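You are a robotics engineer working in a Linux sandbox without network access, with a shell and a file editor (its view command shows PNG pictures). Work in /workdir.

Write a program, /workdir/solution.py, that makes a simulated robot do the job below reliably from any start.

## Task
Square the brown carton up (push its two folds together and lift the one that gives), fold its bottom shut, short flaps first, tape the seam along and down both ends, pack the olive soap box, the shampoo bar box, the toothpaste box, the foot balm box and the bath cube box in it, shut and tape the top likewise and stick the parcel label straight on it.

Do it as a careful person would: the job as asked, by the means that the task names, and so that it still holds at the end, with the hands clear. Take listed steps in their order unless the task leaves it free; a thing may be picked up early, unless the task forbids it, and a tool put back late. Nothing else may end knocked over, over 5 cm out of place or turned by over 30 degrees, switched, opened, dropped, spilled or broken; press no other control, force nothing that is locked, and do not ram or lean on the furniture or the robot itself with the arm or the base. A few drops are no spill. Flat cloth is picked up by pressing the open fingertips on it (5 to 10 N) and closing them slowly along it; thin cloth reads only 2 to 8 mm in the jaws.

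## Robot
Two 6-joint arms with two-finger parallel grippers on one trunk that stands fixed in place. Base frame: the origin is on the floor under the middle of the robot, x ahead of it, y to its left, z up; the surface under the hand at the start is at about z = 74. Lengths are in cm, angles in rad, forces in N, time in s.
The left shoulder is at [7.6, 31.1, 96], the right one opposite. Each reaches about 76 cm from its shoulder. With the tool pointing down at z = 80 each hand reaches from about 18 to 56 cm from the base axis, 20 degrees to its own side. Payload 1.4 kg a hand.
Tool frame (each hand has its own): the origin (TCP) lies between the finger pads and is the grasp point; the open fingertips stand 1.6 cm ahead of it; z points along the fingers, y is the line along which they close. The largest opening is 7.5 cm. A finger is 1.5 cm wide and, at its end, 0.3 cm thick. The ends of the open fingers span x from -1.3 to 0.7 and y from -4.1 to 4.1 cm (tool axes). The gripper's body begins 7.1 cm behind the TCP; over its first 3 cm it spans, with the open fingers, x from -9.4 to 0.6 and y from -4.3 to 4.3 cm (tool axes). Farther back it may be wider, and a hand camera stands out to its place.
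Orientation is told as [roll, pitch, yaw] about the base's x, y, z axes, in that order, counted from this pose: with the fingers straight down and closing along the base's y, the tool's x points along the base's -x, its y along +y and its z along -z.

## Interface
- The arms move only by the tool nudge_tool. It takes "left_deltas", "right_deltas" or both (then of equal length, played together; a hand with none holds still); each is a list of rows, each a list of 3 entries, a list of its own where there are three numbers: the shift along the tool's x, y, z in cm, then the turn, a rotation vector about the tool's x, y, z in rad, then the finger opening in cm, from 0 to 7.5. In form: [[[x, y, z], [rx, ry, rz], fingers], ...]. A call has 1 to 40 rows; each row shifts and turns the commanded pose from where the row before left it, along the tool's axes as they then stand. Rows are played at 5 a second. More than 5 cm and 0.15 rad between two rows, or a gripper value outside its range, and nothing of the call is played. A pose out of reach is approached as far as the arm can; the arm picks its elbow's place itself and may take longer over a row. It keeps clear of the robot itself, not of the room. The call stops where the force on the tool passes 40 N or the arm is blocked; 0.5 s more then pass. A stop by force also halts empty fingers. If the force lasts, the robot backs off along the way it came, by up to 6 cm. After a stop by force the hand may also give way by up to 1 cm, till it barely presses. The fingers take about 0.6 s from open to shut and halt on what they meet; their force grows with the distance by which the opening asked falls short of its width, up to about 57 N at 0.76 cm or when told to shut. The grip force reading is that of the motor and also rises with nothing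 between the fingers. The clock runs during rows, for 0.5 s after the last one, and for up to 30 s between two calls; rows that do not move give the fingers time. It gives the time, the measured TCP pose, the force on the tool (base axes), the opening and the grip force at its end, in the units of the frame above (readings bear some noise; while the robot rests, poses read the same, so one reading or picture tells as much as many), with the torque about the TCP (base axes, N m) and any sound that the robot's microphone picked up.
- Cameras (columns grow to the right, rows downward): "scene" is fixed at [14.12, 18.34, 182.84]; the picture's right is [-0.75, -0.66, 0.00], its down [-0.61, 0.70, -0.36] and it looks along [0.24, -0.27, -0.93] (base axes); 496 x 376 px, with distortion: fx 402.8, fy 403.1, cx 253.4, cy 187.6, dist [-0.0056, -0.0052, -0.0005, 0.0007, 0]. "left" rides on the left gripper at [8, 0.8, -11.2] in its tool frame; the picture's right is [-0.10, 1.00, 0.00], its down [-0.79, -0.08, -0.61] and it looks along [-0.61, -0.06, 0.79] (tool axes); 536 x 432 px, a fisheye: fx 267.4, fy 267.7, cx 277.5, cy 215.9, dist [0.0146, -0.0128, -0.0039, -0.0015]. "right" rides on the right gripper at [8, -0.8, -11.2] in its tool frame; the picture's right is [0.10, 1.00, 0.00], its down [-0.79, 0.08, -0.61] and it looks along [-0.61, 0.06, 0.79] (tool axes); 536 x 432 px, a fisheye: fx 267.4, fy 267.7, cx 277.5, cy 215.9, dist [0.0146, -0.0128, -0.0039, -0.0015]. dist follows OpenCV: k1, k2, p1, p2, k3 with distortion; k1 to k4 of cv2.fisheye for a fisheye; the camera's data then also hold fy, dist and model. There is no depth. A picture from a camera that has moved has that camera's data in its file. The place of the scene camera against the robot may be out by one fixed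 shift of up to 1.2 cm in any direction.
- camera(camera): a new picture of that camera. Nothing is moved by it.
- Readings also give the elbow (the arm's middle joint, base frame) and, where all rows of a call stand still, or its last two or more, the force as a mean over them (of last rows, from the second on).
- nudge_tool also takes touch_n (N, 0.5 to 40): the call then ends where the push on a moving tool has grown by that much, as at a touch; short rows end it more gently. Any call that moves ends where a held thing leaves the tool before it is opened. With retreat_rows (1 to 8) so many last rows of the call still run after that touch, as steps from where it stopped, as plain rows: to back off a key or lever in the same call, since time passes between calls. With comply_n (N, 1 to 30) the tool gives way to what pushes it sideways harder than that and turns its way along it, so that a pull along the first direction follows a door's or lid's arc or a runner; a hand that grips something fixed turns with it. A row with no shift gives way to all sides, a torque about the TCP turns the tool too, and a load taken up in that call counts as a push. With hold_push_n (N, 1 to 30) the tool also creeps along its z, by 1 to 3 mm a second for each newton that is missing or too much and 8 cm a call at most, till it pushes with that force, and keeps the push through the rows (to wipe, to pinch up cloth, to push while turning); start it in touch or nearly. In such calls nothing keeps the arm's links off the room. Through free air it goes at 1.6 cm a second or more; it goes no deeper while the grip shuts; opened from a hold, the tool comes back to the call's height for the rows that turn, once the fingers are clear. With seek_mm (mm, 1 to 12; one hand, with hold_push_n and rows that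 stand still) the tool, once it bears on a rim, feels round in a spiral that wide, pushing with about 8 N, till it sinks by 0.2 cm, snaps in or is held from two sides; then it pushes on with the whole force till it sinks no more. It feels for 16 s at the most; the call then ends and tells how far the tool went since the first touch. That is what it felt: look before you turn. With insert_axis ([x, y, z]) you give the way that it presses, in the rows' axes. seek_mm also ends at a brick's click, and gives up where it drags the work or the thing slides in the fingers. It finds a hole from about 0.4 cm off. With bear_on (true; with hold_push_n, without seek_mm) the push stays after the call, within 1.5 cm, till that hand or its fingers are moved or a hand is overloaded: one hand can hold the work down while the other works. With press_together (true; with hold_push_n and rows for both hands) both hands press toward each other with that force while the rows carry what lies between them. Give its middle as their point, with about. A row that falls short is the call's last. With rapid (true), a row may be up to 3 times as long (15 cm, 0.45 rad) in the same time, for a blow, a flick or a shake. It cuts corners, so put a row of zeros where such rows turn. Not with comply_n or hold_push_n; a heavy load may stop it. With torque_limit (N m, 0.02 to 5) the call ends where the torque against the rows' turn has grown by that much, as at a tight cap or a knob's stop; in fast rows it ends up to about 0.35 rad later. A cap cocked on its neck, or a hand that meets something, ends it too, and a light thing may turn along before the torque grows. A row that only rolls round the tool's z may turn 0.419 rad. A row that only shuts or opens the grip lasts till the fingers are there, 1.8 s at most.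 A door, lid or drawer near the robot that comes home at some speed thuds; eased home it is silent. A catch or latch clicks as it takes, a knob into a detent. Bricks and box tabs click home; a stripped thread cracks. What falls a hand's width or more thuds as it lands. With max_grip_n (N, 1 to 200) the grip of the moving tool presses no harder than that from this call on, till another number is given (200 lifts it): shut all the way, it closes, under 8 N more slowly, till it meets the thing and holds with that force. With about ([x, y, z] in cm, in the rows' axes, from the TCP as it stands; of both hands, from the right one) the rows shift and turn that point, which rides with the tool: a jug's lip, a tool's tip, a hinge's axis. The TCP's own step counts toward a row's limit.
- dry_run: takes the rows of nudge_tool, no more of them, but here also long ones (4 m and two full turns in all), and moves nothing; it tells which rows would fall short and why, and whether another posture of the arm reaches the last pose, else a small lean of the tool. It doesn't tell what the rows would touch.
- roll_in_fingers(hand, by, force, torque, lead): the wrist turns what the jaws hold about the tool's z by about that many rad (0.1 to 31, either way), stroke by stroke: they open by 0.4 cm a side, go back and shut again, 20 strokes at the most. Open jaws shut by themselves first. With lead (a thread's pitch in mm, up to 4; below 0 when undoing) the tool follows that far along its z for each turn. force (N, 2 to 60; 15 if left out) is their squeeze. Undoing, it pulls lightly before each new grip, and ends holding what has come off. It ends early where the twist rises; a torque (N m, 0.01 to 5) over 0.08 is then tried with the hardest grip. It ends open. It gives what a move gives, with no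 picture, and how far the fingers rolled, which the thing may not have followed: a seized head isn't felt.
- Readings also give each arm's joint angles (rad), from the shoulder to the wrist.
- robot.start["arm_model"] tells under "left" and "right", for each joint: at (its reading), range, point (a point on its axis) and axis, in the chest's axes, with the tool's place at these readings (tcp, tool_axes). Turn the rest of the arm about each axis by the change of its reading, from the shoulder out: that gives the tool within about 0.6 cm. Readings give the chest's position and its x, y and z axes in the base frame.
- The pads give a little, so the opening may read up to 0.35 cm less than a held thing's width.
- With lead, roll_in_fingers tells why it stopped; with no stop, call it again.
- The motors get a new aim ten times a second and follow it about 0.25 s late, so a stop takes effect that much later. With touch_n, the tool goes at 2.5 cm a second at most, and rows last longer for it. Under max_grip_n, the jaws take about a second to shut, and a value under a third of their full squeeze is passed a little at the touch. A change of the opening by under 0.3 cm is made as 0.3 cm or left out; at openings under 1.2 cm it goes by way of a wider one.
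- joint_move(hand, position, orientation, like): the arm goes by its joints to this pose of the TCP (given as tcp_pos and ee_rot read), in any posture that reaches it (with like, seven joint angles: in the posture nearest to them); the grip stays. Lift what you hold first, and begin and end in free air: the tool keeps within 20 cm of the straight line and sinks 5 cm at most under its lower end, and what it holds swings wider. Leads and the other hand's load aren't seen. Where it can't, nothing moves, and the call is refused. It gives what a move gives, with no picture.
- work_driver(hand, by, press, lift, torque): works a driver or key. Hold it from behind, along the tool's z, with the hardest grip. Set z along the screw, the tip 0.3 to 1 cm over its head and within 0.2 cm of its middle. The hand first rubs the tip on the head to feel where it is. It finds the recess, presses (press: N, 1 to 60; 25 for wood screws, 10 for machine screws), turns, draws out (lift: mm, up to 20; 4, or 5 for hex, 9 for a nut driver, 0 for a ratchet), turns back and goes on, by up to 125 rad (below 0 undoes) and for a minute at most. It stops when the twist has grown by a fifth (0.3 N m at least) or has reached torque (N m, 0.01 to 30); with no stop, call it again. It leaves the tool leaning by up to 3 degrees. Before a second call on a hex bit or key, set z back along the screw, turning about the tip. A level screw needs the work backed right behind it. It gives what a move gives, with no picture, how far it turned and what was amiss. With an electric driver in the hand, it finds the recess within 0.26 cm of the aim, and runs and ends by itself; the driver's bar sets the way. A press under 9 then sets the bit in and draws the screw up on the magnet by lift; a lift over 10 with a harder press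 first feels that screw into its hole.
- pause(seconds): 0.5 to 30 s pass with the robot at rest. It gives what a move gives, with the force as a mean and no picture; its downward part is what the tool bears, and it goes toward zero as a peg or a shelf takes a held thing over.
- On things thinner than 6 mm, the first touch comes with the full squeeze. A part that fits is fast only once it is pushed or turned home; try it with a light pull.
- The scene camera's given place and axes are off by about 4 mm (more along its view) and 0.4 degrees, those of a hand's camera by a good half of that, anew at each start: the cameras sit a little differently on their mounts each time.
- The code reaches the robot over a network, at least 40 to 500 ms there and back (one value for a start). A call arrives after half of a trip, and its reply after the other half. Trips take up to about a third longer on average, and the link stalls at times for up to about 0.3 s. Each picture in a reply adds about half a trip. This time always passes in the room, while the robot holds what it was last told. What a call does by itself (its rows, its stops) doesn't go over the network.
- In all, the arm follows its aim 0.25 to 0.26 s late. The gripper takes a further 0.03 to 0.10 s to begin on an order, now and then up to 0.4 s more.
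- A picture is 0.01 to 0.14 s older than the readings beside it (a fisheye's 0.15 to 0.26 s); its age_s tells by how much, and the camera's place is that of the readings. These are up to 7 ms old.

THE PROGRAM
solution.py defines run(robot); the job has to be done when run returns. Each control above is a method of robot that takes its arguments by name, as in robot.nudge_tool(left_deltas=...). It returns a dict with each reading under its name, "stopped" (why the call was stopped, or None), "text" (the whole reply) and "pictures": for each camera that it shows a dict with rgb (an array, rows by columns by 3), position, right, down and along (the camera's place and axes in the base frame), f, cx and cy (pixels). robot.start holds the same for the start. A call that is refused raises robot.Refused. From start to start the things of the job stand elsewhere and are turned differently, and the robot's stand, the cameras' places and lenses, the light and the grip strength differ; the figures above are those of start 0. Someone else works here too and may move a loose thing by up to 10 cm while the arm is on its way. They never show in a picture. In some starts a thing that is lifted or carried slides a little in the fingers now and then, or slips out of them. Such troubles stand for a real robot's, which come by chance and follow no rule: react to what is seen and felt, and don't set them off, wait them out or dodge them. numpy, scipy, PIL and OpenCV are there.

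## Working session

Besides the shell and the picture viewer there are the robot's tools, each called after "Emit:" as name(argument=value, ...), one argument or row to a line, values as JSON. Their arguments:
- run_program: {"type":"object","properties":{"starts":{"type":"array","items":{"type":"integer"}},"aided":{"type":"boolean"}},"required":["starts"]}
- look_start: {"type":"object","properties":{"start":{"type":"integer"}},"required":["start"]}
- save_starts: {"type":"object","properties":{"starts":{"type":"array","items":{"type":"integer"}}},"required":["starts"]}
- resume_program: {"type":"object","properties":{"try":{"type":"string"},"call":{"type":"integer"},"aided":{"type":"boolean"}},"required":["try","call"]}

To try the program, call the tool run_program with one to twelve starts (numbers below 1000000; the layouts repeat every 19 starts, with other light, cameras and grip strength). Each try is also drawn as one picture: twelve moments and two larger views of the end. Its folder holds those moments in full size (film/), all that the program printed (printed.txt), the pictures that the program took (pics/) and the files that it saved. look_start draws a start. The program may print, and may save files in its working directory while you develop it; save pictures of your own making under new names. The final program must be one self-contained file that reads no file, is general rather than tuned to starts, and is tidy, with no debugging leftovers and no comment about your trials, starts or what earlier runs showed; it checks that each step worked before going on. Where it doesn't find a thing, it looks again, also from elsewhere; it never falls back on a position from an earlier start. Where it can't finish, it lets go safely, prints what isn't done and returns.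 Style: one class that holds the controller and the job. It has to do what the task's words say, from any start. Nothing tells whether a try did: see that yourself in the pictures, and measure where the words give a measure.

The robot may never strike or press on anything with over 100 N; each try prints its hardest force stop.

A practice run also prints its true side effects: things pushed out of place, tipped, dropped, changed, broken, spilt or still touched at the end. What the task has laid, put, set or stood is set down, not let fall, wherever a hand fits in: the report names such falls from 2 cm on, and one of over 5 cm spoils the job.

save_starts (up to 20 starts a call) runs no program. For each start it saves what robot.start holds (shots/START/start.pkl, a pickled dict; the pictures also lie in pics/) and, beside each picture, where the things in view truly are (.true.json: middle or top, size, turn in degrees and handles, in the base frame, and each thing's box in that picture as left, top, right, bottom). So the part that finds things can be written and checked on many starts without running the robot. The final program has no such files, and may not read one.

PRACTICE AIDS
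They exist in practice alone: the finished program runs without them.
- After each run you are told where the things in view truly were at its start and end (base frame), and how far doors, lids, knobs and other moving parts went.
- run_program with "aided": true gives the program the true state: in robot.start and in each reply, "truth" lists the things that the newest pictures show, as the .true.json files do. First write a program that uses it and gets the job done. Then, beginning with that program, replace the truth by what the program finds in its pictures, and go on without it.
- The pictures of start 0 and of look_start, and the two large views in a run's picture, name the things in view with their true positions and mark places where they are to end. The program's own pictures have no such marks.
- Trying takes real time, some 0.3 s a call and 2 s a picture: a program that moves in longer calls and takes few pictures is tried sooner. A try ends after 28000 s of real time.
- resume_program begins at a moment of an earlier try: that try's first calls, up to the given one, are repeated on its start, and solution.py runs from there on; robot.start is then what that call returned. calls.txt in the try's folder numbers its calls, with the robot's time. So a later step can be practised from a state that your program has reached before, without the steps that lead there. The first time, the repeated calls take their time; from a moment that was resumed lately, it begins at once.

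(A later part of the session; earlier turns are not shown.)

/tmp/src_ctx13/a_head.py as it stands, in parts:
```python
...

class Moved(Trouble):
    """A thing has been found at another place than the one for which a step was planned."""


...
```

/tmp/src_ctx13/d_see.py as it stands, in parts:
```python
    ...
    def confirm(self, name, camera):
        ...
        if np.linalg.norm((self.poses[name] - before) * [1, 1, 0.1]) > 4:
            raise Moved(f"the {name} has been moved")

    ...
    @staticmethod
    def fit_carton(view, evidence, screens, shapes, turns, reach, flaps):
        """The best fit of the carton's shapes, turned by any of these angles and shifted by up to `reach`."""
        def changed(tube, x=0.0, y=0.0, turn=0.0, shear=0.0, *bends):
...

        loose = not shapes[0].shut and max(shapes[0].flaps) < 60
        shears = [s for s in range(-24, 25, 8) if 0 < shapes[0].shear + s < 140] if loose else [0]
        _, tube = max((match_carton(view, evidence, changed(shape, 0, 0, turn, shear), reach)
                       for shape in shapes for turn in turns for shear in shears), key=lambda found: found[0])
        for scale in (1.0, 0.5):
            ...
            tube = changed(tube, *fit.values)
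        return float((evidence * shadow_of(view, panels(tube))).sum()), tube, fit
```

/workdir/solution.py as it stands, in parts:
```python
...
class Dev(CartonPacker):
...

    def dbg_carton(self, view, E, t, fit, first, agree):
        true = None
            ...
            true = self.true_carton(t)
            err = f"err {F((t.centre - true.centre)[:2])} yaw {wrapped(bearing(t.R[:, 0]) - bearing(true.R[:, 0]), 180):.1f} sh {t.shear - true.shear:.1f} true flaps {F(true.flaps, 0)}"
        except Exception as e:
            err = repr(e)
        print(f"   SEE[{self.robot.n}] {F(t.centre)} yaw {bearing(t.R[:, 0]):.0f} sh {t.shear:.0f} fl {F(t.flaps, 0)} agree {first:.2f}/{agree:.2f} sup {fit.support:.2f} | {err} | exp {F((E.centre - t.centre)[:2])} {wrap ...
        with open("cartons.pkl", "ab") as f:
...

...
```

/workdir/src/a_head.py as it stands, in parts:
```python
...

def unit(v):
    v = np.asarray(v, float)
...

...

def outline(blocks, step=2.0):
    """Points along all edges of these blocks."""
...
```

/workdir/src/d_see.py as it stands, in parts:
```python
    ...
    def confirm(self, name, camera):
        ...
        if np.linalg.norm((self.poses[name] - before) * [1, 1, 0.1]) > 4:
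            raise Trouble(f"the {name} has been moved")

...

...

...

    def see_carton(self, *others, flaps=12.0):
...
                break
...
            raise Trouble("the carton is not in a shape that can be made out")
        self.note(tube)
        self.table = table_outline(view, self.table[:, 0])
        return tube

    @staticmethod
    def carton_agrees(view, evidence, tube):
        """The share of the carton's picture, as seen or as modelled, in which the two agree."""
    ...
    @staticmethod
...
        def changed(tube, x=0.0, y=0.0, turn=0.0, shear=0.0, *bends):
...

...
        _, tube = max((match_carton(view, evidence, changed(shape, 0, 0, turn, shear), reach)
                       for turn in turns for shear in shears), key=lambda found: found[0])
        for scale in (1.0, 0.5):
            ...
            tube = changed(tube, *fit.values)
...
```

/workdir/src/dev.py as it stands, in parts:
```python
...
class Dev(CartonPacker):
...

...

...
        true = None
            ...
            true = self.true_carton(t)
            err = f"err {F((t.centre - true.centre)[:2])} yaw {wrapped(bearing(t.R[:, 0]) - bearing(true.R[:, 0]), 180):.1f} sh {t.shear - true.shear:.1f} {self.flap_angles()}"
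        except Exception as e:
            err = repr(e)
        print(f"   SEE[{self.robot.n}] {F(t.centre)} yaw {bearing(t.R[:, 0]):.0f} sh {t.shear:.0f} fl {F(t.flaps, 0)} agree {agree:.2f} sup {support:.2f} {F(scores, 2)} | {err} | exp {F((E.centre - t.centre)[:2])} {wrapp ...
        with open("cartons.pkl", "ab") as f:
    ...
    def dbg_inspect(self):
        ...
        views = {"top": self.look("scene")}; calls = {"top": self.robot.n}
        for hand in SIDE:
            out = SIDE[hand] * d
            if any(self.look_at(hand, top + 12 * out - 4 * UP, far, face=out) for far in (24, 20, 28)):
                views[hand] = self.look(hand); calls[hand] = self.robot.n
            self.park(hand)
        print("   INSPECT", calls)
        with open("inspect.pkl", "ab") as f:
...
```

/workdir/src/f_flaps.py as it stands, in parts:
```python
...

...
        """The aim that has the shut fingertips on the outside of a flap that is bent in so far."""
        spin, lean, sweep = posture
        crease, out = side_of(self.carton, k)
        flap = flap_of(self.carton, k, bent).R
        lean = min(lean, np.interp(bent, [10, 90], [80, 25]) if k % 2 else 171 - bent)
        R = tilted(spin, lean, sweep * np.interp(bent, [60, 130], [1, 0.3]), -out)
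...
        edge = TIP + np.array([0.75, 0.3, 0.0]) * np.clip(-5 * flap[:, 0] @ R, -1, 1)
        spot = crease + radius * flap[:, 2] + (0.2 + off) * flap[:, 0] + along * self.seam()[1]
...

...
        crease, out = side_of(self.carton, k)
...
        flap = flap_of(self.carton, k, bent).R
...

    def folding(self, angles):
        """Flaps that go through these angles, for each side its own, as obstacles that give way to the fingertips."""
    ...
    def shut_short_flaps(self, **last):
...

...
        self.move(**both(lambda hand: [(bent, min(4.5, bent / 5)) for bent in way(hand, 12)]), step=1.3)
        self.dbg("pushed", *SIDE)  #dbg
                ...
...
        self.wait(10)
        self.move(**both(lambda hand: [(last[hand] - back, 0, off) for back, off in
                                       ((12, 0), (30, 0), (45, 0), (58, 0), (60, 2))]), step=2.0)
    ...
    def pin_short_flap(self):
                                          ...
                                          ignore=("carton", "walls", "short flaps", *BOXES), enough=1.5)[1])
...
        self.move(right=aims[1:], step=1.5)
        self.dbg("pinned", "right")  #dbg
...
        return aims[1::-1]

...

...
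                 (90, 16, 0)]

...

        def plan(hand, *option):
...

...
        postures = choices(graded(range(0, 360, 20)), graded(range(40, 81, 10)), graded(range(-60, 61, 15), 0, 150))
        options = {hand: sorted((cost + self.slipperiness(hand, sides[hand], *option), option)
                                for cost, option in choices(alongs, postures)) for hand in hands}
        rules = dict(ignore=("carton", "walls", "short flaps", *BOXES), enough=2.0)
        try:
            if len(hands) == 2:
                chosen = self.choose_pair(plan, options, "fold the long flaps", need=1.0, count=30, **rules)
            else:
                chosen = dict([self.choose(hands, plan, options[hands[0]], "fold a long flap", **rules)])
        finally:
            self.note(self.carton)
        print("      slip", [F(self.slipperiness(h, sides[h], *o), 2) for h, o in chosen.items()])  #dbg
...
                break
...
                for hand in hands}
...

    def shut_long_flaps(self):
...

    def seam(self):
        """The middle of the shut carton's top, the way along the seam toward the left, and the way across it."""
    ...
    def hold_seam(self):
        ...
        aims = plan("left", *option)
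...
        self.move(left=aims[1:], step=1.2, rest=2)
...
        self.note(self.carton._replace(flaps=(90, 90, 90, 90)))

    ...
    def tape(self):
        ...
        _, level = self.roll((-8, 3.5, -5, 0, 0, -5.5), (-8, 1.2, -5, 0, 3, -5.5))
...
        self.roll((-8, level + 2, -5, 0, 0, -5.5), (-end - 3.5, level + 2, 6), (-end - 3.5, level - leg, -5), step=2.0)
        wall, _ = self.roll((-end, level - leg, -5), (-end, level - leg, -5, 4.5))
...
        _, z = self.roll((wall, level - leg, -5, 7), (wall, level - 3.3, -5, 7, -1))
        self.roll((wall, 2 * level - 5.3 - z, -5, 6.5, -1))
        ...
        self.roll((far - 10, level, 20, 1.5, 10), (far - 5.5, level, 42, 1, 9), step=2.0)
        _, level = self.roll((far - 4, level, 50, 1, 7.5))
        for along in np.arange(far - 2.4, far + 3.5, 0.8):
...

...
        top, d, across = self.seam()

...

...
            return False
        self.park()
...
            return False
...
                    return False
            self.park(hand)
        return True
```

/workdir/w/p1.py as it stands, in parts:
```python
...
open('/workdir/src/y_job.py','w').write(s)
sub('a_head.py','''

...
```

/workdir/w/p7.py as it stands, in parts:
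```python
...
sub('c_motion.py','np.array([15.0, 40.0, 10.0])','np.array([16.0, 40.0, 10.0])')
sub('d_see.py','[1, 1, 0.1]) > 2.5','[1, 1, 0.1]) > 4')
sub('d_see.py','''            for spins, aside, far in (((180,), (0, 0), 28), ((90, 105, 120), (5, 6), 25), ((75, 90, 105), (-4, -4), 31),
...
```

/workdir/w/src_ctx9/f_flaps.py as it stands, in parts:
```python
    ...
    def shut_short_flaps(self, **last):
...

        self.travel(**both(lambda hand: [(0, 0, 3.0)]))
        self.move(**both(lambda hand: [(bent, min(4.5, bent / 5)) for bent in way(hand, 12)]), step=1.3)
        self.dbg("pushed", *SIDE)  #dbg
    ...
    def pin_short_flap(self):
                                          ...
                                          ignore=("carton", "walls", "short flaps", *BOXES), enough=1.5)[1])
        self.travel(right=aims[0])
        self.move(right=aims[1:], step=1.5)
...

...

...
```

```bash
cd /workdir; diff -rq src /tmp/src_075 | wc -l; cp -r src /tmp/src_ctx13
cat > /tmp/p.py <<'EOF'
from ed import *
f='f_flaps.py'
cut(f,'    def at_flap(','    def folding(','''    def at_flap(self, k, posture, bent, push=0.0, off=0.0, along=0.0, outward=0.0):
        """The aim that has the shut fingertips on the outside of a flap that is bent in so far."""
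        spin, lean, sweep = posture
        crease, out = side_of(self.carton, k)
        flap = flap_of(self.carton, k, bent).R
        lean = min(lean, np.interp(bent, [10, 90], [80, 25]) if k % 2 else 171 - bent)
        R = tilted(spin, lean, sweep * np.interp(bent, [60, 130], [1, 0.3]), -out)
        radius = np.interp(bent, [30, 90], [6.7, 5.7]) if k % 2 else 6.3
        edge = TIP + np.array([0.75, 0.3, 0.0]) * np.clip(-5 * flap[:, 0] @ R, -1, 1)
        spot = crease + radius * flap[:, 2] + (0.2 + off) * flap[:, 0] + along * self.seam()[1]
        return fingertip(spot, R, 0.0, outward * flap[:, 2] - push * flap[:, 0], edge)

    def on_flap(self, hand, k):
        """Where the fingertips are about a flap's crease (angle, distance), and how they push across and along it."""
        crease, out = side_of(self.carton, k)
        off, force = self.point(hand, self.aim[hand].at) - crease, self.felt(hand, self.aim[hand].at)
        bent = np.degrees(np.arctan2(-off @ out, off[2]))
        flap = flap_of(self.carton, k, bent).R
        return bent, off @ flap[:, 2], -force @ flap[:, 0], force @ flap[:, 2]

''')
sub(f,'''        self.travel(**both(lambda hand: [(0, 0, 3.0)]))
''','''        self.approach(**both(lambda hand: [(0, 0, 3.0)]))
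''')
sub(f,'''        self.wait(10)
        self.move(**both(lambda hand: [(last[hand] - back''','''        for hand in SIDE:
            bent, far = self.on_flap(hand, sides[hand])[:2]
            if bent < last[hand] - 25 or not 3.5 < far < 8.5:
                raise Trouble("a short flap does not go in")
        self.wait(10)
        self.move(**both(lambda hand: [(last[hand] - back''')
sub(f,'''        self.travel(right=aims[0])
        self.move(right=aims[1:], step=1.5)
        self.dbg("pinned", "right")  #dbg
''','''        self.approach(right=aims[0])
        self.move(right=aims[1:], step=1.5)
        self.dbg("pinned", "right")  #dbg
        if not -4.0 < self.point("right")[2] - top[2] < 0.2:
            raise Trouble("the short flap is not under the fingertips")
''')
cut(f,'    def shut_long_flaps(','    def seam(','''    def fold_down(self, hands, alongs):
        """Pushes these hands' long flaps down and holds them, in steps from wherever the fingertips have got to.
        Gives the hands' ways back."""
        sides = self.ends(self.carton, 1)
        first = max(min(self.carton.flaps[sides[hand]] for hand in hands) - 25, 0)
        steps = [(first, 0, 3.0), *((bent, np.interp(bent, [0, 20], [0, 8.5]), 0) for bent in np.linspace(first, 90, 6)),
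                 (90, 16, 0)]

        def aims(hand, option, *part):
            return [self.at_flap(sides[hand], option[1], *step[:3], option[0], *step[3:]) for step in part]

        def plan(hand, *option):
            return aims(hand, option, *steps)

        self.blocks["long flaps"] = self.folding({sides[hand]: [step[0] for step in steps] for hand in hands})
        postures = choices(graded(range(0, 360, 20)), graded(range(40, 81, 10)), graded(range(-60, 61, 15), 0, 150))
        options = {hand: sorted((cost + self.slipperiness(hand, sides[hand], *option), option)
                                for cost, option in choices(alongs, postures)) for hand in hands}
        rules = dict(ignore=("carton", "walls", "short flaps", *BOXES), enough=2.0)
        try:
            if len(hands) == 2:
                chosen = self.choose_pair(plan, options, "fold the long flaps", need=1.0, count=30, **rules)
            else:
                chosen = dict([self.choose(hands, plan, options[hands[0]], "fold a long flap", **rules)])
        finally:
            self.note(self.carton)
        print("      slip", [F(self.slipperiness(h, sides[h], *o), 2) for h, o in chosen.items()])  #dbg
        (self.approach if len(hands) == 2 else self.travel)(**{hand: plan(hand, *chosen[hand])[0] for hand in hands})
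        self.move(**{hand: aims(hand, chosen[hand], (first, 0, 0)) for hand in hands}, step=1.5)
        for _ in range(16):
            state = {hand: self.on_flap(hand, sides[hand]) for hand in hands}
            print("      flap", self.robot.n, *[F(s) for s in state.values()], self.truth(quiet=True) and self.flap_angles())  #dbg
            least = min(bent for bent, *_ in state.values())
            if least > 74 or not all(3.0 < far < 8.8 for _, far, *_ in state.values()):
                break
            self.move(**{hand: aims(hand, chosen[hand], (least + 12, np.clip(push, 1, 11), 0, np.clip(outward, -2, 2)))
                         for hand, (_, _, push, outward) in state.items()}, step=1.5)
        ways = {hand: aims(hand, chosen[hand], (least - 8, 2, 0), (max(least - 30, 0), 0, 0), (max(least - 40, 0), 0, 2))
                for hand in hands}
        if least > 74:
            self.move(**{hand: aims(hand, chosen[hand], (90, 10, 0), steps[-1]) for hand in hands}, step=1.5)
            self.dbg("pushed", *hands)  #dbg
            if all(abs(self.on_flap(hand, sides[hand])[0] - 92) < 16 for hand in hands):
                down = [sides[hand] for hand in hands]
                self.note(self.carton._replace(flaps=tuple(bent if k % 2 and k not in down else 90
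                                                           for k, bent in enumerate(self.carton.flaps))))
                return ways
        self.move(**ways, step=1.5)
        raise Trouble("a long flap does not go down")

    def shut_long_flaps(self):
        """Pushes the long flaps in. One that is part way in goes first and holds the carton for the other; so does
        the far one where a short flap stands up and has to be held down for it."""
        tube, sides = self.carton, self.ends(self.carton, 1)
        first = max(SIDE, key=lambda hand: tube.flaps[sides[hand]])
        beside = graded((-5, -3.5, -2), -5, 5)
        if tube.flaps[sides[first]] > 30:
            ways = self.fold_down([first], beside)
            ways.update(self.fold_down([OTHER[first]], beside))
        elif tube.shut:
            away = self.pin_short_flap()
            ways = self.fold_down(["left"], beside[:2])
            self.move(right=away, step=2.5)
            ways.update(self.fold_down(["right"], beside))
        else:
            ways = self.fold_down(list(SIDE), graded((0,)))
        self.wait(2)
        self.move(**ways, step=2.0)
        self.note(tube._replace(flaps=(90, 50, 90, 50)))

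''')
sub(f,'''        self.travel(left=aims[0], ignore=("carton",))
        self.move(left=aims[1:], step=1.2, rest=2)
''','''        self.approach(left=aims[0], ignore=("carton",))
        self.move(left=aims[1:], step=1.2, rest=2)
        if abs(self.point("left", aims[-1].at)[2] - top[2]) > 1.4:
            raise Trouble("the long flaps are not flat under the fingers")
''')
sub(f,'''        self.roll((-8, level + 2, -5, 0, 0, -5.5),''','''        if not -0.2 < level < 2.6:
            raise Trouble("the roller does not find the carton's top")
        self.roll((-8, level + 2, -5, 0, 0, -5.5),''')
sub(f,'''        self.dbg_pictures()  #dbg
        _, z = self.roll((wall, level - leg, -5, 7)''','''        if abs(wall + end) > 2.5:
            raise Trouble("the roller does not find the carton's end")
        _, z = self.roll((wall, level - leg, -5, 7)''')
s=open('/workdir/src/f_flaps.py').read().replace("        self.dbg_pictures()  #dbg\n","")
s=s.replace("        self.roll((far - 4, level","        self.dbg_pictures()  #dbg\n        self.roll((far - 4, level")
s+='''
    def taped(self):
        """Whether tape shows along the whole seam and down both ends."""
        top, d, across = self.seam()

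        def shows(view, stations):
            points = np.array(stations)[:, None] + np.linspace(-2, 2, 9)[:, None] * across
            tan = sampled(view.tint @ unit(TINTS["tape"]), project(view, points))
            print("      tape", F((tan > 0.62).sum(1), 0), F(np.sort(tan, 1)[:, -4], 2))  #dbg
            return bool(np.all((tan > 0.62).sum(1) >= 4))

        if min(self.carton.flaps[1::2]) < 70:
            return False
        self.park()
        if not shows(self.look("scene"), [top + along * d for along in range(-10, 11, 2)]):
            return False
        for hand, side in SIDE.items():
            edge = top + side * (LONG + CARD) * d
            if any(self.look_at(hand, edge - 4 * UP, far, face=side * d) for far in (24, 20, 28)):
                if not shows(self.look(hand), [edge - down * UP for down in (1.5, 2.5, 3.5)]):
                    return False
            self.park(hand)
        return True
'''
open('/workdir/src/f_flaps.py','w').write(s)

f='d_see.py'
cut(f,'    def see_carton(','    @staticmethod\n    def carton_agrees(','''    def carton_evidence(self):
        """A new picture of the scene camera, what may hide the carton in it, and where it shows the carton."""
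        view, screens = self.look("scene"), self.screens(*CARTON, "toothpaste box")
        boxes = [block for name in BOXES for block in self.blocks.get(name, ())]
        return view, screens, card_evidence(view, screens + boxes)

    def approach(self, **aims):
        """Takes hands to the carton, and makes sure that it is still there."""
        self.travel(**aims)
        view, _, evidence = self.carton_evidence()
        here, (best, tube) = match_carton(view, evidence, self.carton, 1.5)[0], match_carton(view, evidence, self.carton, 12)
        print("      still", F([best / max(here, 1), np.linalg.norm(tube.centre - self.carton.centre)], 2))  #dbg
        if best > 1.15 * here and np.linalg.norm(tube.centre - self.carton.centre) > 3:
            raise Trouble("the carton has been moved")

    def see_carton(self, *others, flaps=12.0):
        """Finds the carton about where it is taken to be or farther off, as it is taken to be or in another shape."""
        view, screens, evidence = self.carton_evidence()
        found, expected = [], self.carton
        for turns, reach, doubt in ((range(-12, 13, 4), 6, 0.0), (range(-90, 90, 6), 25, 0.03)):
            for shape in (expected, *others):
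                tube, support = self.fit_carton(view, evidence, screens, shape, turns, reach, flaps)
                agreement = self.carton_agrees(view, evidence, tube)
                found.append((agreement + 0.25 * support - doubt - 0.02 * (shape is not expected), agreement, support, tube))
            _, agreement, support, tube = max(found, key=lambda f: f[0])
            if agreement > 0.88 and support > 0.6:
                break
        self.dbg_carton(view, expected, tube, support, agreement, [f[0] for f in found])  #dbg
        if agreement < 0.8:
            raise Trouble("the carton is not in a shape that can be made out")
        self.note(tube)
        self.table = table_outline(view, self.table[:, 0])
        return tube

''')
sub(f,'''    def fit_carton(view, evidence, screens, shapes, turns, reach, flaps):
        """The best fit of the carton's shapes, turned by any of these angles and shifted by up to `reach`."""''',
'''    def fit_carton(view, evidence, screens, shape, turns, reach, flaps):
        """The best fit of the carton, turned by any of these angles and shifted by up to `reach`, and its support."""''')
sub(f,'''        loose = not shapes[0].shut and max(shapes[0].flaps) < 60
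        shears = [s for s in range(-24, 25, 8) if 0 < shapes[0].shear + s < 140] if loose else [0]''','''        loose = not shape.shut and max(shape.flaps) < 60
        shears = [s for s in range(-24, 25, 8) if 0 < shape.shear + s < 140] if loose else [0]''')
sub(f,'''for shape in shapes for turn in turns for shear in shears), key''','''for turn in turns for shear in shears), key''')
sub(f,'''        return float((evidence * shadow_of(view, panels(tube))).sum()), tube, fit''','''        return tube, fit.support''')
sub(f,'''            raise Moved(f"the {name} has been moved")''','''            raise Trouble(f"the {name} has been moved")''')
cut('a_head.py','class Moved(','def unit(')
f='dev.py'
sub(f,'def dbg_carton(self, view, E, t, fit, first, agree):','''def flap_angles(self):
        T = self.truth(quiet=True)
        c = T.get("brown carton", {})
        return " ".join(f"{''.join(w[0] for w in k.split())}={t['now']:.0f}" for k, t in T.items() if k.endswith("flap") and abs(t["now"]) > 0.6 and ("top" in k) == bool(self.carton.shut)) + f" {c.get('centre', '')}"

    def dbg_carton(self, view, E, t, support, agree, scores):''')
sub(f,'agree {first:.2f}/{agree:.2f} sup {fit.support:.2f}','agree {agree:.2f} sup {support:.2f} {F(scores, 2)}')
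sub(f,''' true flaps {F(true.flaps, 0)}"''',''' {self.flap_angles()}"''')
EOF
cd w; PYTHONPATH=.:$PYTHONPATH python3 /tmp/p.py; cd ..; grep -n "SEE\[" runs/075_start{190,199,200,207}/log.txt | grep -v "fl (-\?[0-9] " | cut -c12-200 | tail -22; grep -h TROUBLE runs/075_start*/log.txt | cut -c1-130
```

```text
6
art190/log.txt:97:   SEE[130] (41.5 -4.3 87.1) yaw -90 sh 89 fl (94 -3 98 0) agree 0.97/0.97 sup 0.85 | err (0.2 0.4) yaw 0.2 sh 0.0 true flaps (94 -3 98 0) | exp (-0.1 -0.1) -0 0
art190/log.txt:103:   SEE[138] (40.3 -7.5 87.1) yaw -31 sh 89 fl (94 -4 96 2) agree 0.98/0.98 sup 0.92 | err (0.0 0.2) yaw 0.3 sh 0.0 true flaps (94 -4 96 2) | exp (0.2 0.5) -0 1
art190/log.txt:115:   SEE[147] (40.3 -7.2 87.1) yaw -31 sh 89 fl (91 52 85 55) agree 0.98/0.98 sup 0.80 | err (0.0 0.4) yaw -0.1 sh 0.0 true flaps (91 52 85 55) | exp (-0.0 -0.3) 0 0
art190/log.txt:155:   SEE[204] (40.7 -7.5 87.1) yaw -28 sh 88 fl (91 75 94 106) agree 0.98/0.98 sup 0.89 | err (0.0 0.4) yaw 0.1 sh 0.0 true flaps (91 75 94 106) | exp (-0.5 0.3) -3 0
art190/log.txt:163:   SEE[208] (40.5 -7.3 87.1) yaw -28 sh 86 fl (90 75 93 106) agree 0.98/0.98 sup 1.00 | err (-0.3 0.6) yaw -0.1 sh -2.7 true flaps (97 90 98 90) | exp (0.2 -0.2) 0 3
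art190/log.txt:200:   SEE[265] (41.0 -7.4 87.1) yaw -28 sh 88 fl (90 88 93 68) agree 0.98/0.98 sup 0.90 | err (0.2 0.3) yaw -0.8 sh 0.0 true flaps (90 88 93 68) | exp (-0.5 0.2) -0 -3
art190/log.txt:208:   SEE[269] (41.1 -7.5 87.1) yaw -28 sh 90 fl (90 90 93 65) agree 0.98/0.98 sup 1.00 | err (0.4 0.2) yaw -1.0 sh 1.9 true flaps (97 90 98 90) | exp (-0.2 0.1) 0 -2
art190/log.txt:246:   SEE[327] (41.1 -7.4 87.1) yaw -27 sh 89 fl (91 113 94 106) agree 0.98/0.98 sup 0.90 | err (0.1 0.4) yaw -0.4 sh 0.0 true flaps (91 113 94 106) | exp (-0.0 -0.1) -1 1
art199/log.txt:80:   SEE[109] (41.1 -4.2 87.1) yaw -91 sh 91 fl (97 -1 100 -1) agree 0.96/0.96 sup 0.95 | err (-1.0 -0.2) yaw 0.5 sh 0.0 true flaps (97 -1 100 -1) | exp (-0.2 0.1) -0 1
art199/log.txt:86:   SEE[117] (40.1 -6.9 87.1) yaw -32 sh 88 fl (98 1 99 -1) agree 0.97/0.97 sup 0.94 | err (-1.0 0.0) yaw 0.3 sh 0.0 true flaps (98 1 99 -1) | exp (0.4 -0.1) 1 2
art199/log.txt:98:   SEE[126] (41.9 -3.9 87.1) yaw -33 sh 95 fl (67 48 74 62) agree 0.94/0.94 sup 0.71 | err (5.0 7.4) yaw 2.1 sh 0.0 true flaps (67 48 74 62) | exp (-1.8 -3.0) 1 -7
art199/log.txt:151:   SEE[185] (31.4 -10.3 87.1) yaw -3 sh 92 fl (79 97 90 75) agree 0.82/0.87 sup 0.64 | err (-0.2 2.7) yaw 79.7 sh 4.3 true flaps (98 97 90 75) | exp (10.5 6.4) -30 3
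art200/log.txt:125:   SEE[160] (41.0 -3.6 87.1) yaw -91 sh 93 fl (103 -5 84 3) agree 0.93/0.93 sup 0.73 | err (-0.7 -0.1) yaw -0.1 sh 0.0 true flaps (103 -5 84 3) | exp (-0.2 -0.1) 0 -0
art200/log.txt:131:   SEE[168] (40.3 -7.6 87.1) yaw -32 sh 89 fl (98 -1 76 -1) agree 0.94/0.94 sup 0.73 | err (-0.6 0.2) yaw 0.2 sh 0.0 true flaps (98 -1 76 -1) | exp (0.2 0.6) 1 1
art200/log.txt:143:   SEE[177] (37.2 -12.9 87.1) yaw -30 sh 88 fl (100 75 86 52) agree 0.92/0.92 sup 0.73 | err (-0.5 -0.1) yaw 0.2 sh 0.0 true flaps (100 75 86 52) | exp (3.1 5.3) -2 1
art200/log.txt:185:   SEE[226] (39.7 20.6 87.1) yaw -13 sh 86 fl (93 85 90 90) agree 0.00/0.92 sup 0.84 | err (0.0 0.1) yaw -0.5 sh -2.0 true flaps (99 55 98 43) | exp (-2.5 -33.5) -16 2
art200/log.txt:198:   SEE[244] (39.5 20.8 87.1) yaw -13 sh 87 fl (88 59 92 106) agree 0.97/0.97 sup 0.89 | err (-0.2 0.3) yaw -0.2 sh -0.5 true flaps (88 54 98 106) | exp (0.2 -0.2) -0 -1
art207/log.txt:92:   SEE[130] (41.2 -4.1 87.1) yaw -90 sh 90 fl (90 -2 101 0) agree 0.96/0.96 sup 0.76 | err (0.7 0.1) yaw -0.3 sh 0.0 true flaps (90 -2 101 0) | exp (-0.0 -0.1) -0 -0
art207/log.txt:98:   SEE[138] (40.8 -7.1 87.1) yaw -31 sh 89 fl (90 -2 93 -3) agree 0.98/0.98 sup 0.85 | err (0.7 -0.2) yaw -0.4 sh 0.0 true flaps (90 -2 93 -3) | exp (-0.3 0.1) 0 1
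art207/log.txt:110:   SEE[147] (37.8 -12.2 87.1) yaw -28 sh 87 fl (92 26 95 51) agree 0.87/0.87 sup 0.85 | err (0.6 0.0) yaw 0.5 sh 0.0 true flaps (92 26 95 51) | exp (2.9 5.1) -3 2
art207/log.txt:118:   SEE[151] (40.0 -7.8 82.3) yaw -29 sh 92 fl (92 26 95 56) agree 0.87/0.94 sup 0.73 | err (6.8 11.6) yaw -0.0 sh 4.8 true flaps (0 26 95 4) | exp (-2.2 -4.4) 1 -5
art207/log.txt:126:   SEE[158] (40.0 -7.8 82.3) yaw -29 sh 93 fl (92 26 95 56) agree 0.94/0.94 sup 0.75 | err (6.8 11.6) yaw -0.0 sh 5.0 true flaps (0 26 95 4) | exp (0.0 -0.0) -0 -0
!! TROUBLE tape1 204 the tape does not hold the flaps | None | tape_shut < stages
!! TROUBLE tape1 265 the tape does not hold the flaps | None | tape_shut < stages
!! TROUBLE pack 394 the toothpaste box is not where it was | None | confirm < pick < pack < pack_boxes
!! TROUBLE pack 403 the toothpaste box is not where it was | None | confirm < pick < pack < pack_boxes
!! TROUBLE pack 414 the toothpaste box is not where it was | None | confirm < pick < pack < pack_boxes
!! TROUBLE pack 211 the foot balm box is not where it was | None | confirm < pick < pack < pack_boxes
!! TROUBLE pack 218 the foot balm box is not where it was | None | confirm < pick < pack < pack_boxes
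!! TROUBLE turn 204 the carton's flap is not in the fingers | None | stand_up < turn_over < stages
!! TROUBLE turn 213 there is no way to stop the carton's foot | None | choose < tip_over < turn_over < stages
!! TROUBLE turn 224 there is no way to stop the carton's foot | None | choose < tip_over < turn_over < stages
!! TROUBLE room 76 the olive soap box cannot be fetched | None | fetch < clear_site < make_room < stages
!! TROUBLE room 99 the olive soap box cannot be fetched | None | fetch < clear_site < make_room < stages
!! TROUBLE tape1 212 a move fell short: right hand out of reach, approached as far as the arm can: row 1 (row 1: the arm would mee
!! TROUBLE tape1 234 the right arm does not reach far enough | None | travel < tape < tape_shut < stages
!! TROUBLE tape1 251 the right arm does not reach far enough | None | travel < tape < tape_shut < stages
!! TROUBLE fold1 147 there is no way to take the carton by its flaps | None | choose_pair < lead_by_flaps < swing_round < bring_to
!! TROUBLE fold1 151 there is no way to take the carton by its flaps | None | choose_pair < lead_by_flaps < swing_round < bring_to
!! TROUBLE fold1 158 there is no way to take the carton by its flaps | None | choose_pair < lead_by_flaps < swing_round < bring_to
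```

```bash
cd /workdir; cat > /tmp/p.py <<'EOF'
from ed import *
sub('a_head.py','def outline(blocks','''def part_shut(tube):
    """A standing carton with its upper flaps at each stage of being shut."""
    first, second = (bent if 50 < bent < 105 else 90 for bent in tube.flaps[::2])
    stages = [(0, 0, 0, 0), (first, 0, second, 0), (90, 50, 90, 0), (90, 0, 90, 50), (90, 50, 90, 50), (90, 90, 90, 90)]
    return [on_table(tube._replace(flaps=flaps)) for flaps in stages]


def outline(blocks''')
EOF
cd w; PYTHONPATH=.:$PYTHONPATH python3 /tmp/p.py; cat vis.py | head -30; cat off.py; sed -n 1,12p v16.py
```

```text
from off import *
import json, os, time
def pic(f):
    c=json.load(open(f[:-4]+'.json')); c['rgb']=cv2.imread(f)[...,::-1]; return c
def mount(hand,N):
    st=pickle.load(open(f'/workdir/shots/{N}/start.pkl','rb')); p=st['pictures'][hand]
    R=Rotation.from_euler("xyz",st[hand+"_ee_rot"]).as_matrix()@TOOL_DOWN
    return R.T@(np.array(p['position'])-st[hand+'_tcp_pos']), R.T@np.column_stack([p[k] for k in ('right','down','along')])
def tool_of(p,hand,N=0):
    t,M=mount(hand,N); u,_,v=np.linalg.svd(np.column_stack([p[k] for k in ('right','down','along')])@M.T); R=u@v
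    return np.array(p['position'])-R@t,R
def balls_at(poses, cam=None, gap=7.5):
    out=[]
    for h in SIDE:
        q=inverse_kinematics(AS_READ[h],*poses[h])[0] if h in poses else PARKED
        tool=hand_balls(gap)
        if h==cam: tool=tool[tool[:,0]<1]
        cen,rad=arm_balls(AS_READ[h],q,tool); out.append(np.column_stack([cen,rad+(0.25 if h==cam else 1.5)]))
    return np.vstack(out)
def draw(im,view,blocks,colours=None,col=(0,255,255),screens=(),k=1):
    o,p,a,rim=visible_edges(view,blocks,colours or ['x']*len(blocks),screens)
    for (x,y),r in zip(project(view,placed(blocks,o,p)),rim):
        cv2.circle(im,(int(((x+.5)*k-.5)*16),int(((y+.5)*k-.5)*16)),14,col if r else (255,128,0),-1,cv2.LINE_AA,4)
def canvas(p,k=1): return cv2.resize(np.ascontiguousarray(p['rgb'][...,::-1]),None,fx=k,fy=k,interpolation=cv2.INTER_CUBIC)
def sheet(ims,cols,out='/workdir/w/m.png'):
    H=max(i.shape[0] for i in ims);W=max(i.shape[1] for i in ims)
    ims=[np.pad(i,((0,H-i.shape[0]),(0,W-i.shape[1]),(0,0))) for i in ims]
    while len(ims)%cols: ims.append(ims[0]*0)
    cv2.imwrite(out,np.vstack([np.hstack(ims[r:r+cols]) for r in range(0,len(ims),cols)]))
def flat_tube(f):
"""offline harness: from off import *; c=dummy()"""
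import glob, pickle, sys
exec("".join(open(p).read() for p in sorted(glob.glob('/workdir/src/[a-y]_*.py'))) + open('/workdir/src/dev.py').read())
class Fake:
    Refused = RuntimeError
    def __init__(s, start=0): s.start = pickle.load(open(f'/workdir/shots/{start}/start.pkl','rb'))
print = _print
def dummy(start=0):
    c = Dev(Counting(Fake(start), 0))
    for h in SIDE: c.aim[h] = Aim(*chain(AS_READ[h], PARKED)[2:], 0.0, np.zeros(3), TIP)
    return c
"""replay the hand-camera confirms and scene finds of a run with the present code"""
from v11 import *
import re, off
off.print=lambda *a: None
for run in sys.argv[1:]:
    run=run.replace('_','_start'); Ls=looks(run); out=[]
    for m in re.finditer(r"find\[(\d+)([hs])\] (\S+)[^/]*/([.0-9]+)/\S+ \(.*?\) err \((.*?)\)",open(f'/workdir/runs/{run}/log.txt').read()):
        call=int(m[1]); name=[n for n in ("gun","feeder","flat",*BOXES) if n.startswith(m[3])]
        if not name or (m[2]=='s' and name[0]!="toothpaste box") or (call,name) in out or call<8: continue
        out.append((call,name)); name=name[0]
        p,v,L=view_of(run,call,Ls); c=ctl(L); log=[]
        c.dbg_found=lambda n,v,z,s,p: log.append(f"{s:.2f} z{z} {c.off(n,p)}")
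```

```bash
cd /workdir/w; cat > v17.py <<'EOF'
"""replay see_carton with flap stages: v17.py run:call,call ..."""
from v13 import *
import off, re
off.print=lambda *a: None
for a in sys.argv[1:]:
    run,calls=a.split(':'); run=run.replace('_','_start'); Ls=looks(run); Cs=cartons(run)
    for call in map(int,calls.split(',')):
        p,v,L=view_of(run,call,Ls); c=ctl(L); c.carton=Cs[call][2]; c.look=lambda cam:v; c.table=np.float32([[[40,0]]])
        if len(sys.argv)>1: c.carton=c.carton._replace(flaps=(90,50,90,50))
        out=[]; c.dbg_carton=lambda view,E,t,s,ag,sc: out.append(f"{F(t.centre[:2])} fl {F(t.flaps,0)} ag {ag:.2f} sup {s:.2f} {F(sc,2)}")
        t0=time.time()
        try: c.see_carton(*part_shut(c.carton),flaps=FL)
        except Trouble as e: out.append(str(e))
        T={t["name"].replace("brown carton ",""):t for t in L[6]}
        print(run[-3:],call,*out,"| true",F(Cs[call][4].centre[:2]),*[f"{''.join(w[0] for w in k.split())}={t['now']:.0f}" for k,t in T.items() if k.endswith("flap") and abs(t['now'])>2],f"{time.time()-t0:.0f}s")
EOF
sed -i 's/^for a in sys.argv/FL=float(os.environ.get("FL",10))\nfor a in sys.argv/' v17.py
export OMP_NUM_THREADS=1; python3 v17.py 075_190:130,138,147,204,208,265,327 075_199:117,126 075_200:168,177,226 075_207:138,147,151 075_191:288 075_193:277 2>&1 | cut -c1-220
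```

```text
190 130 (41.5 -4.4) fl (94 -3 98 86) ag 0.96 sup 0.89 (1.01 1.05 1.16 0.99 1.17 0.99 1.01) | true (41.3 -4.7) 2s
190 138 (40.3 -7.5) fl (94 -4 96 2) ag 0.98 sup 0.92 (1.00 1.16 1.19 1.02 1.15 0.98 0.94) | true (40.2 -7.7) 2s
190 147 (40.3 -7.2) fl (90 52 89 50) ag 0.98 sup 0.82 (1.18 0.95 0.95 1.16 0.95 1.16 1.18) | true (40.2 -7.6) 1s
190 204 (40.8 -7.5) fl (90 46 90 69) ag 0.98 sup 0.84 (1.19 0.92 0.92 1.13 0.94 1.17 1.18) | true (40.7 -7.9) 1s
190 208 (40.5 -7.3) fl (90 90 90 106) ag 0.98 sup 1.00 (1.20 1.14 1.14 1.18 1.14 1.18 1.21) | true (40.8 -7.9) rbf=97 fbf=90 bbf=90 lbf=98 1s
190 265 (41.0 -7.5) fl (90 46 92 69) ag 0.98 sup 0.86 (1.19 0.92 0.92 1.13 0.94 1.17 1.18) | true (40.7 -7.7) 1s
190 327 (41.3 -7.5) fl (90 46 90 68) ag 0.98 sup 0.86 (1.19 0.91 0.92 1.14 0.95 1.17 1.18) | true (41.0 -7.8) 1s
199 117 (40.1 -7.0) fl (97 1 98 -0) ag 0.96 sup 0.93 (1.04 1.17 1.18 1.00 1.16 1.02 0.94) | true (41.1 -6.9) 2s
199 126 (37.3 -12.2) fl (95 3 102 51) ag 0.97 sup 1.00 (1.12 1.18 1.19 1.15 1.20 1.10 1.08) | true (36.9 -11.3) 2s
200 168 (40.4 -7.7) fl (103 -2 83 -1) ag 0.94 sup 0.75 (0.97 0.86 1.11 1.04 1.05 0.95 0.95) | true (41.0 -7.9) 1s
200 177 (37.2 -12.9) fl (104 4 87 52) ag 0.96 sup 0.76 (1.09 0.93 1.10 1.05 1.13 1.07 1.09) | true (37.7 -12.8) 1s
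200 226 (39.4 20.6) fl (94 50 89 46) ag 0.96 sup 0.93 (0.02 -0.00 -0.00 -0.00 -0.00 -0.00 -0.00 1.16 0.95 0.72 0.72 1.14 1.14 1.08) | true (39.7 20.5) rbf=99 bbf=55 btf=3 fbf=43 lbf=98 3s
207 138 (40.8 -7.1) fl (90 -2 92 59) ag 0.97 sup 0.92 (1.00 1.13 1.17 0.97 1.18 0.98 0.97) | true (40.1 -6.9) 2s
207 147 (37.8 -12.3) fl (92 4 93 51) ag 0.97 sup 0.89 (1.08 1.10 1.12 0.97 1.17 1.06 1.01) | true (37.2 -12.3) 2s
207 151 (37.8 -12.2) fl (92 4 94 51) ag 0.97 sup 0.90 (1.04 1.10 1.12 0.97 1.17 1.02 1.02) | true (33.2 -19.4) rbf=98 fbf=51 bbf=4 2s
191 288 (41.3 -4.1) fl (92 -1 87 57) ag 0.88 sup 0.93 (0.92 1.04 1.07 0.82 1.10 0.90 0.89) | true (41.6 -4.0) 1s
193 277 (41.3 -5.1) fl (90 0 90 61) ag 0.91 sup 0.97 (0.91 1.05 1.08 0.86 1.13 0.89 0.92) | true (41.4 -5.2) 1s
```

```bash
cd /workdir/w; grep -n "packed\|== pack\|SEE" ../runs/075_start19{1,3}/log.txt | sed -n '7,14p;24,33p' | cut -c17-110; cat > v18.py <<'EOF'
from v13 import *
import off
off.print=lambda *a: None
ims=[]
for a in sys.argv[1:]:
    run,calls=a.split(':'); run=run.replace('_','_start'); Ls=looks(run); Cs=cartons(run)
    for call in map(int,calls.split(',')):
        p,v,L=view_of(run,call,Ls); c=ctl(L); c.carton=Cs[call][3]
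        top,d,n=c.seam(); out=[]
        grid=np.array([top-6.5*UP+a*d+b*n for a in np.arange(-11,11.1,.5) for b in np.arange(-7.5,7.6,.5)])
        px=project(v,grid[in_sight(v,grid,panels(c.carton)[:4]+panels(c.carton)[8:])])
        for name in BOXES:
            sh=np.float32(np.abs(v.tint).max(-1)<0.13) if name[0]=='t' else likeness(v,name)
            out.append(f"{name[:4]} {(sampled(sh,px)>0.6).sum()/4:.0f}")
        print(run[-3:],call,len(px)//4,*out)
        x,y=np.int32(project(v,top)); ims.append(cv2.resize(canvas(p)[y-60:y+60,x-70:x+70],None,fx=2.5,fy=2.5,interpolation=cv2.INTER_CUBIC))
sheet(ims,4)
EOF
```

```text
t191/log.txt:159:   SEE[199] (40.4 -8.1 87.1) yaw -29 sh 87 fl (90 90 90 90) agree 0.97/0.97 s
t191/log.txt:173:   SEE[213] (34.6 -18.1 82.3) yaw -30 sh 90 fl (-3 5 -2 -2) agree 0.97/0.97 s
t191/log.txt:181:   SEE[224] (40.1 -0.4 79.3) yaw -41 sh 90 fl (1 3 1 -1) agree 0.96/0.96 sup 
t191/log.txt:191:  T234 packed wall=88 bbf=90 ftf=1 rbf=94 ([45.5, 5.7, 79.2], -42.0, 90) 
t191/log.txt:200:  T244 packed wall=88 bbf=90 ftf=1 rbf=93 ([45.5, 5.7, 79.2], -42.0, 90) 
t191/log.txt:210:  T254 packed wall=88 ftf=1 rbf=92 ([45.5, 5.7, 79.2], -42.0, 90) 
t191/log.txt:221:  T264 packed wall=88 bbf=90 ftf=1 rbf=90 ([45.5, 5.7, 79.2], -42.0, 90) 
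t191/log.txt:233:  T274 packed wall=88 fbf=90 ftf=1 rbf=90 ([45.5, 5.7, 79.2], -42.0, 90) 
t193/log.txt:83:   SEE[102] (41.4 -3.4 87.1) yaw -92 sh 91 fl (98 -1 90 -2) agree 0.96/0.96 su
t193/log.txt:89:   SEE[110] (40.3 -7.6 87.1) yaw -31 sh 89 fl (112 -0 78 -2) agree 0.95/0.95 s
t193/log.txt:101:   SEE[119] (40.3 -7.5 87.1) yaw -32 sh 90 fl (107 55 79 53) agree 0.98/0.98 
t193/log.txt:141:   SEE[174] (40.8 -7.6 87.1) yaw -29 sh 89 fl (90 90 90 90) agree 0.97/0.97 s
t193/log.txt:155:   SEE[188] (33.2 -19.4 84.1) yaw -29 sh 90 fl (-0 -12 1 1) agree 0.96/0.96 s
t193/log.txt:163:   SEE[199] (40.5 0.1 79.3) yaw -42 sh 90 fl (-1 1 -0 -1) agree 0.95/0.95 sup
t193/log.txt:174:  T209 packed wall=89 btf=-1 fbf=91 ftf=1 ltf=-1 rbf=96 ([46.4, 6.0, 79.2], -
t193/log.txt:186:   SEE[216] (40.5 0.1 79.3) yaw -42 sh 90 fl (-1 2 -0 -1) agree 0.95/0.95 sup
t193/log.txt:197:   SEE[223] (40.5 0.1 79.3) yaw -42 sh 90 fl (-1 2 -0 -1) agree 0.95/0.95 sup
t193/log.txt:208:  T233 packed wall=89 bbf=91 btf=-1 ftf=1 ltf=-1 rbf=95 rtf=-1 ([47.4, 3.5, 7
```

```bash
cd /workdir/w; python3 v18.py 075_191:224,288 075_193:199,216,277; python3 - <<'EOF'
import re
for s in (191,193):
    print(s,re.findall(r"SEE\[(\d+)\]",open(f'/workdir/runs/075_start{s}/log.txt').read()))
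EOF
```

```text
191 224 317 oliv 0 sham 0 toot 0 foot 14 bath 0
191 288 121 oliv 6 sham 0 toot 39 foot 3 bath 17
193 199 325 oliv 0 sham 0 toot 0 foot 40 bath 0
193 216 317 oliv 0 sham 21 toot 10 foot 33 bath 0
193 277 115 oliv 10 sham 0 toot 39 foot 1 bath 14
191 ['100', '111', '121', '127', '135', '144', '199', '213', '224', '282', '288', '296', '313', '368']
193 ['75', '86', '96', '102', '110', '119', '174', '188', '199', '216', '223', '271', '277', '285', '302', '356']
```

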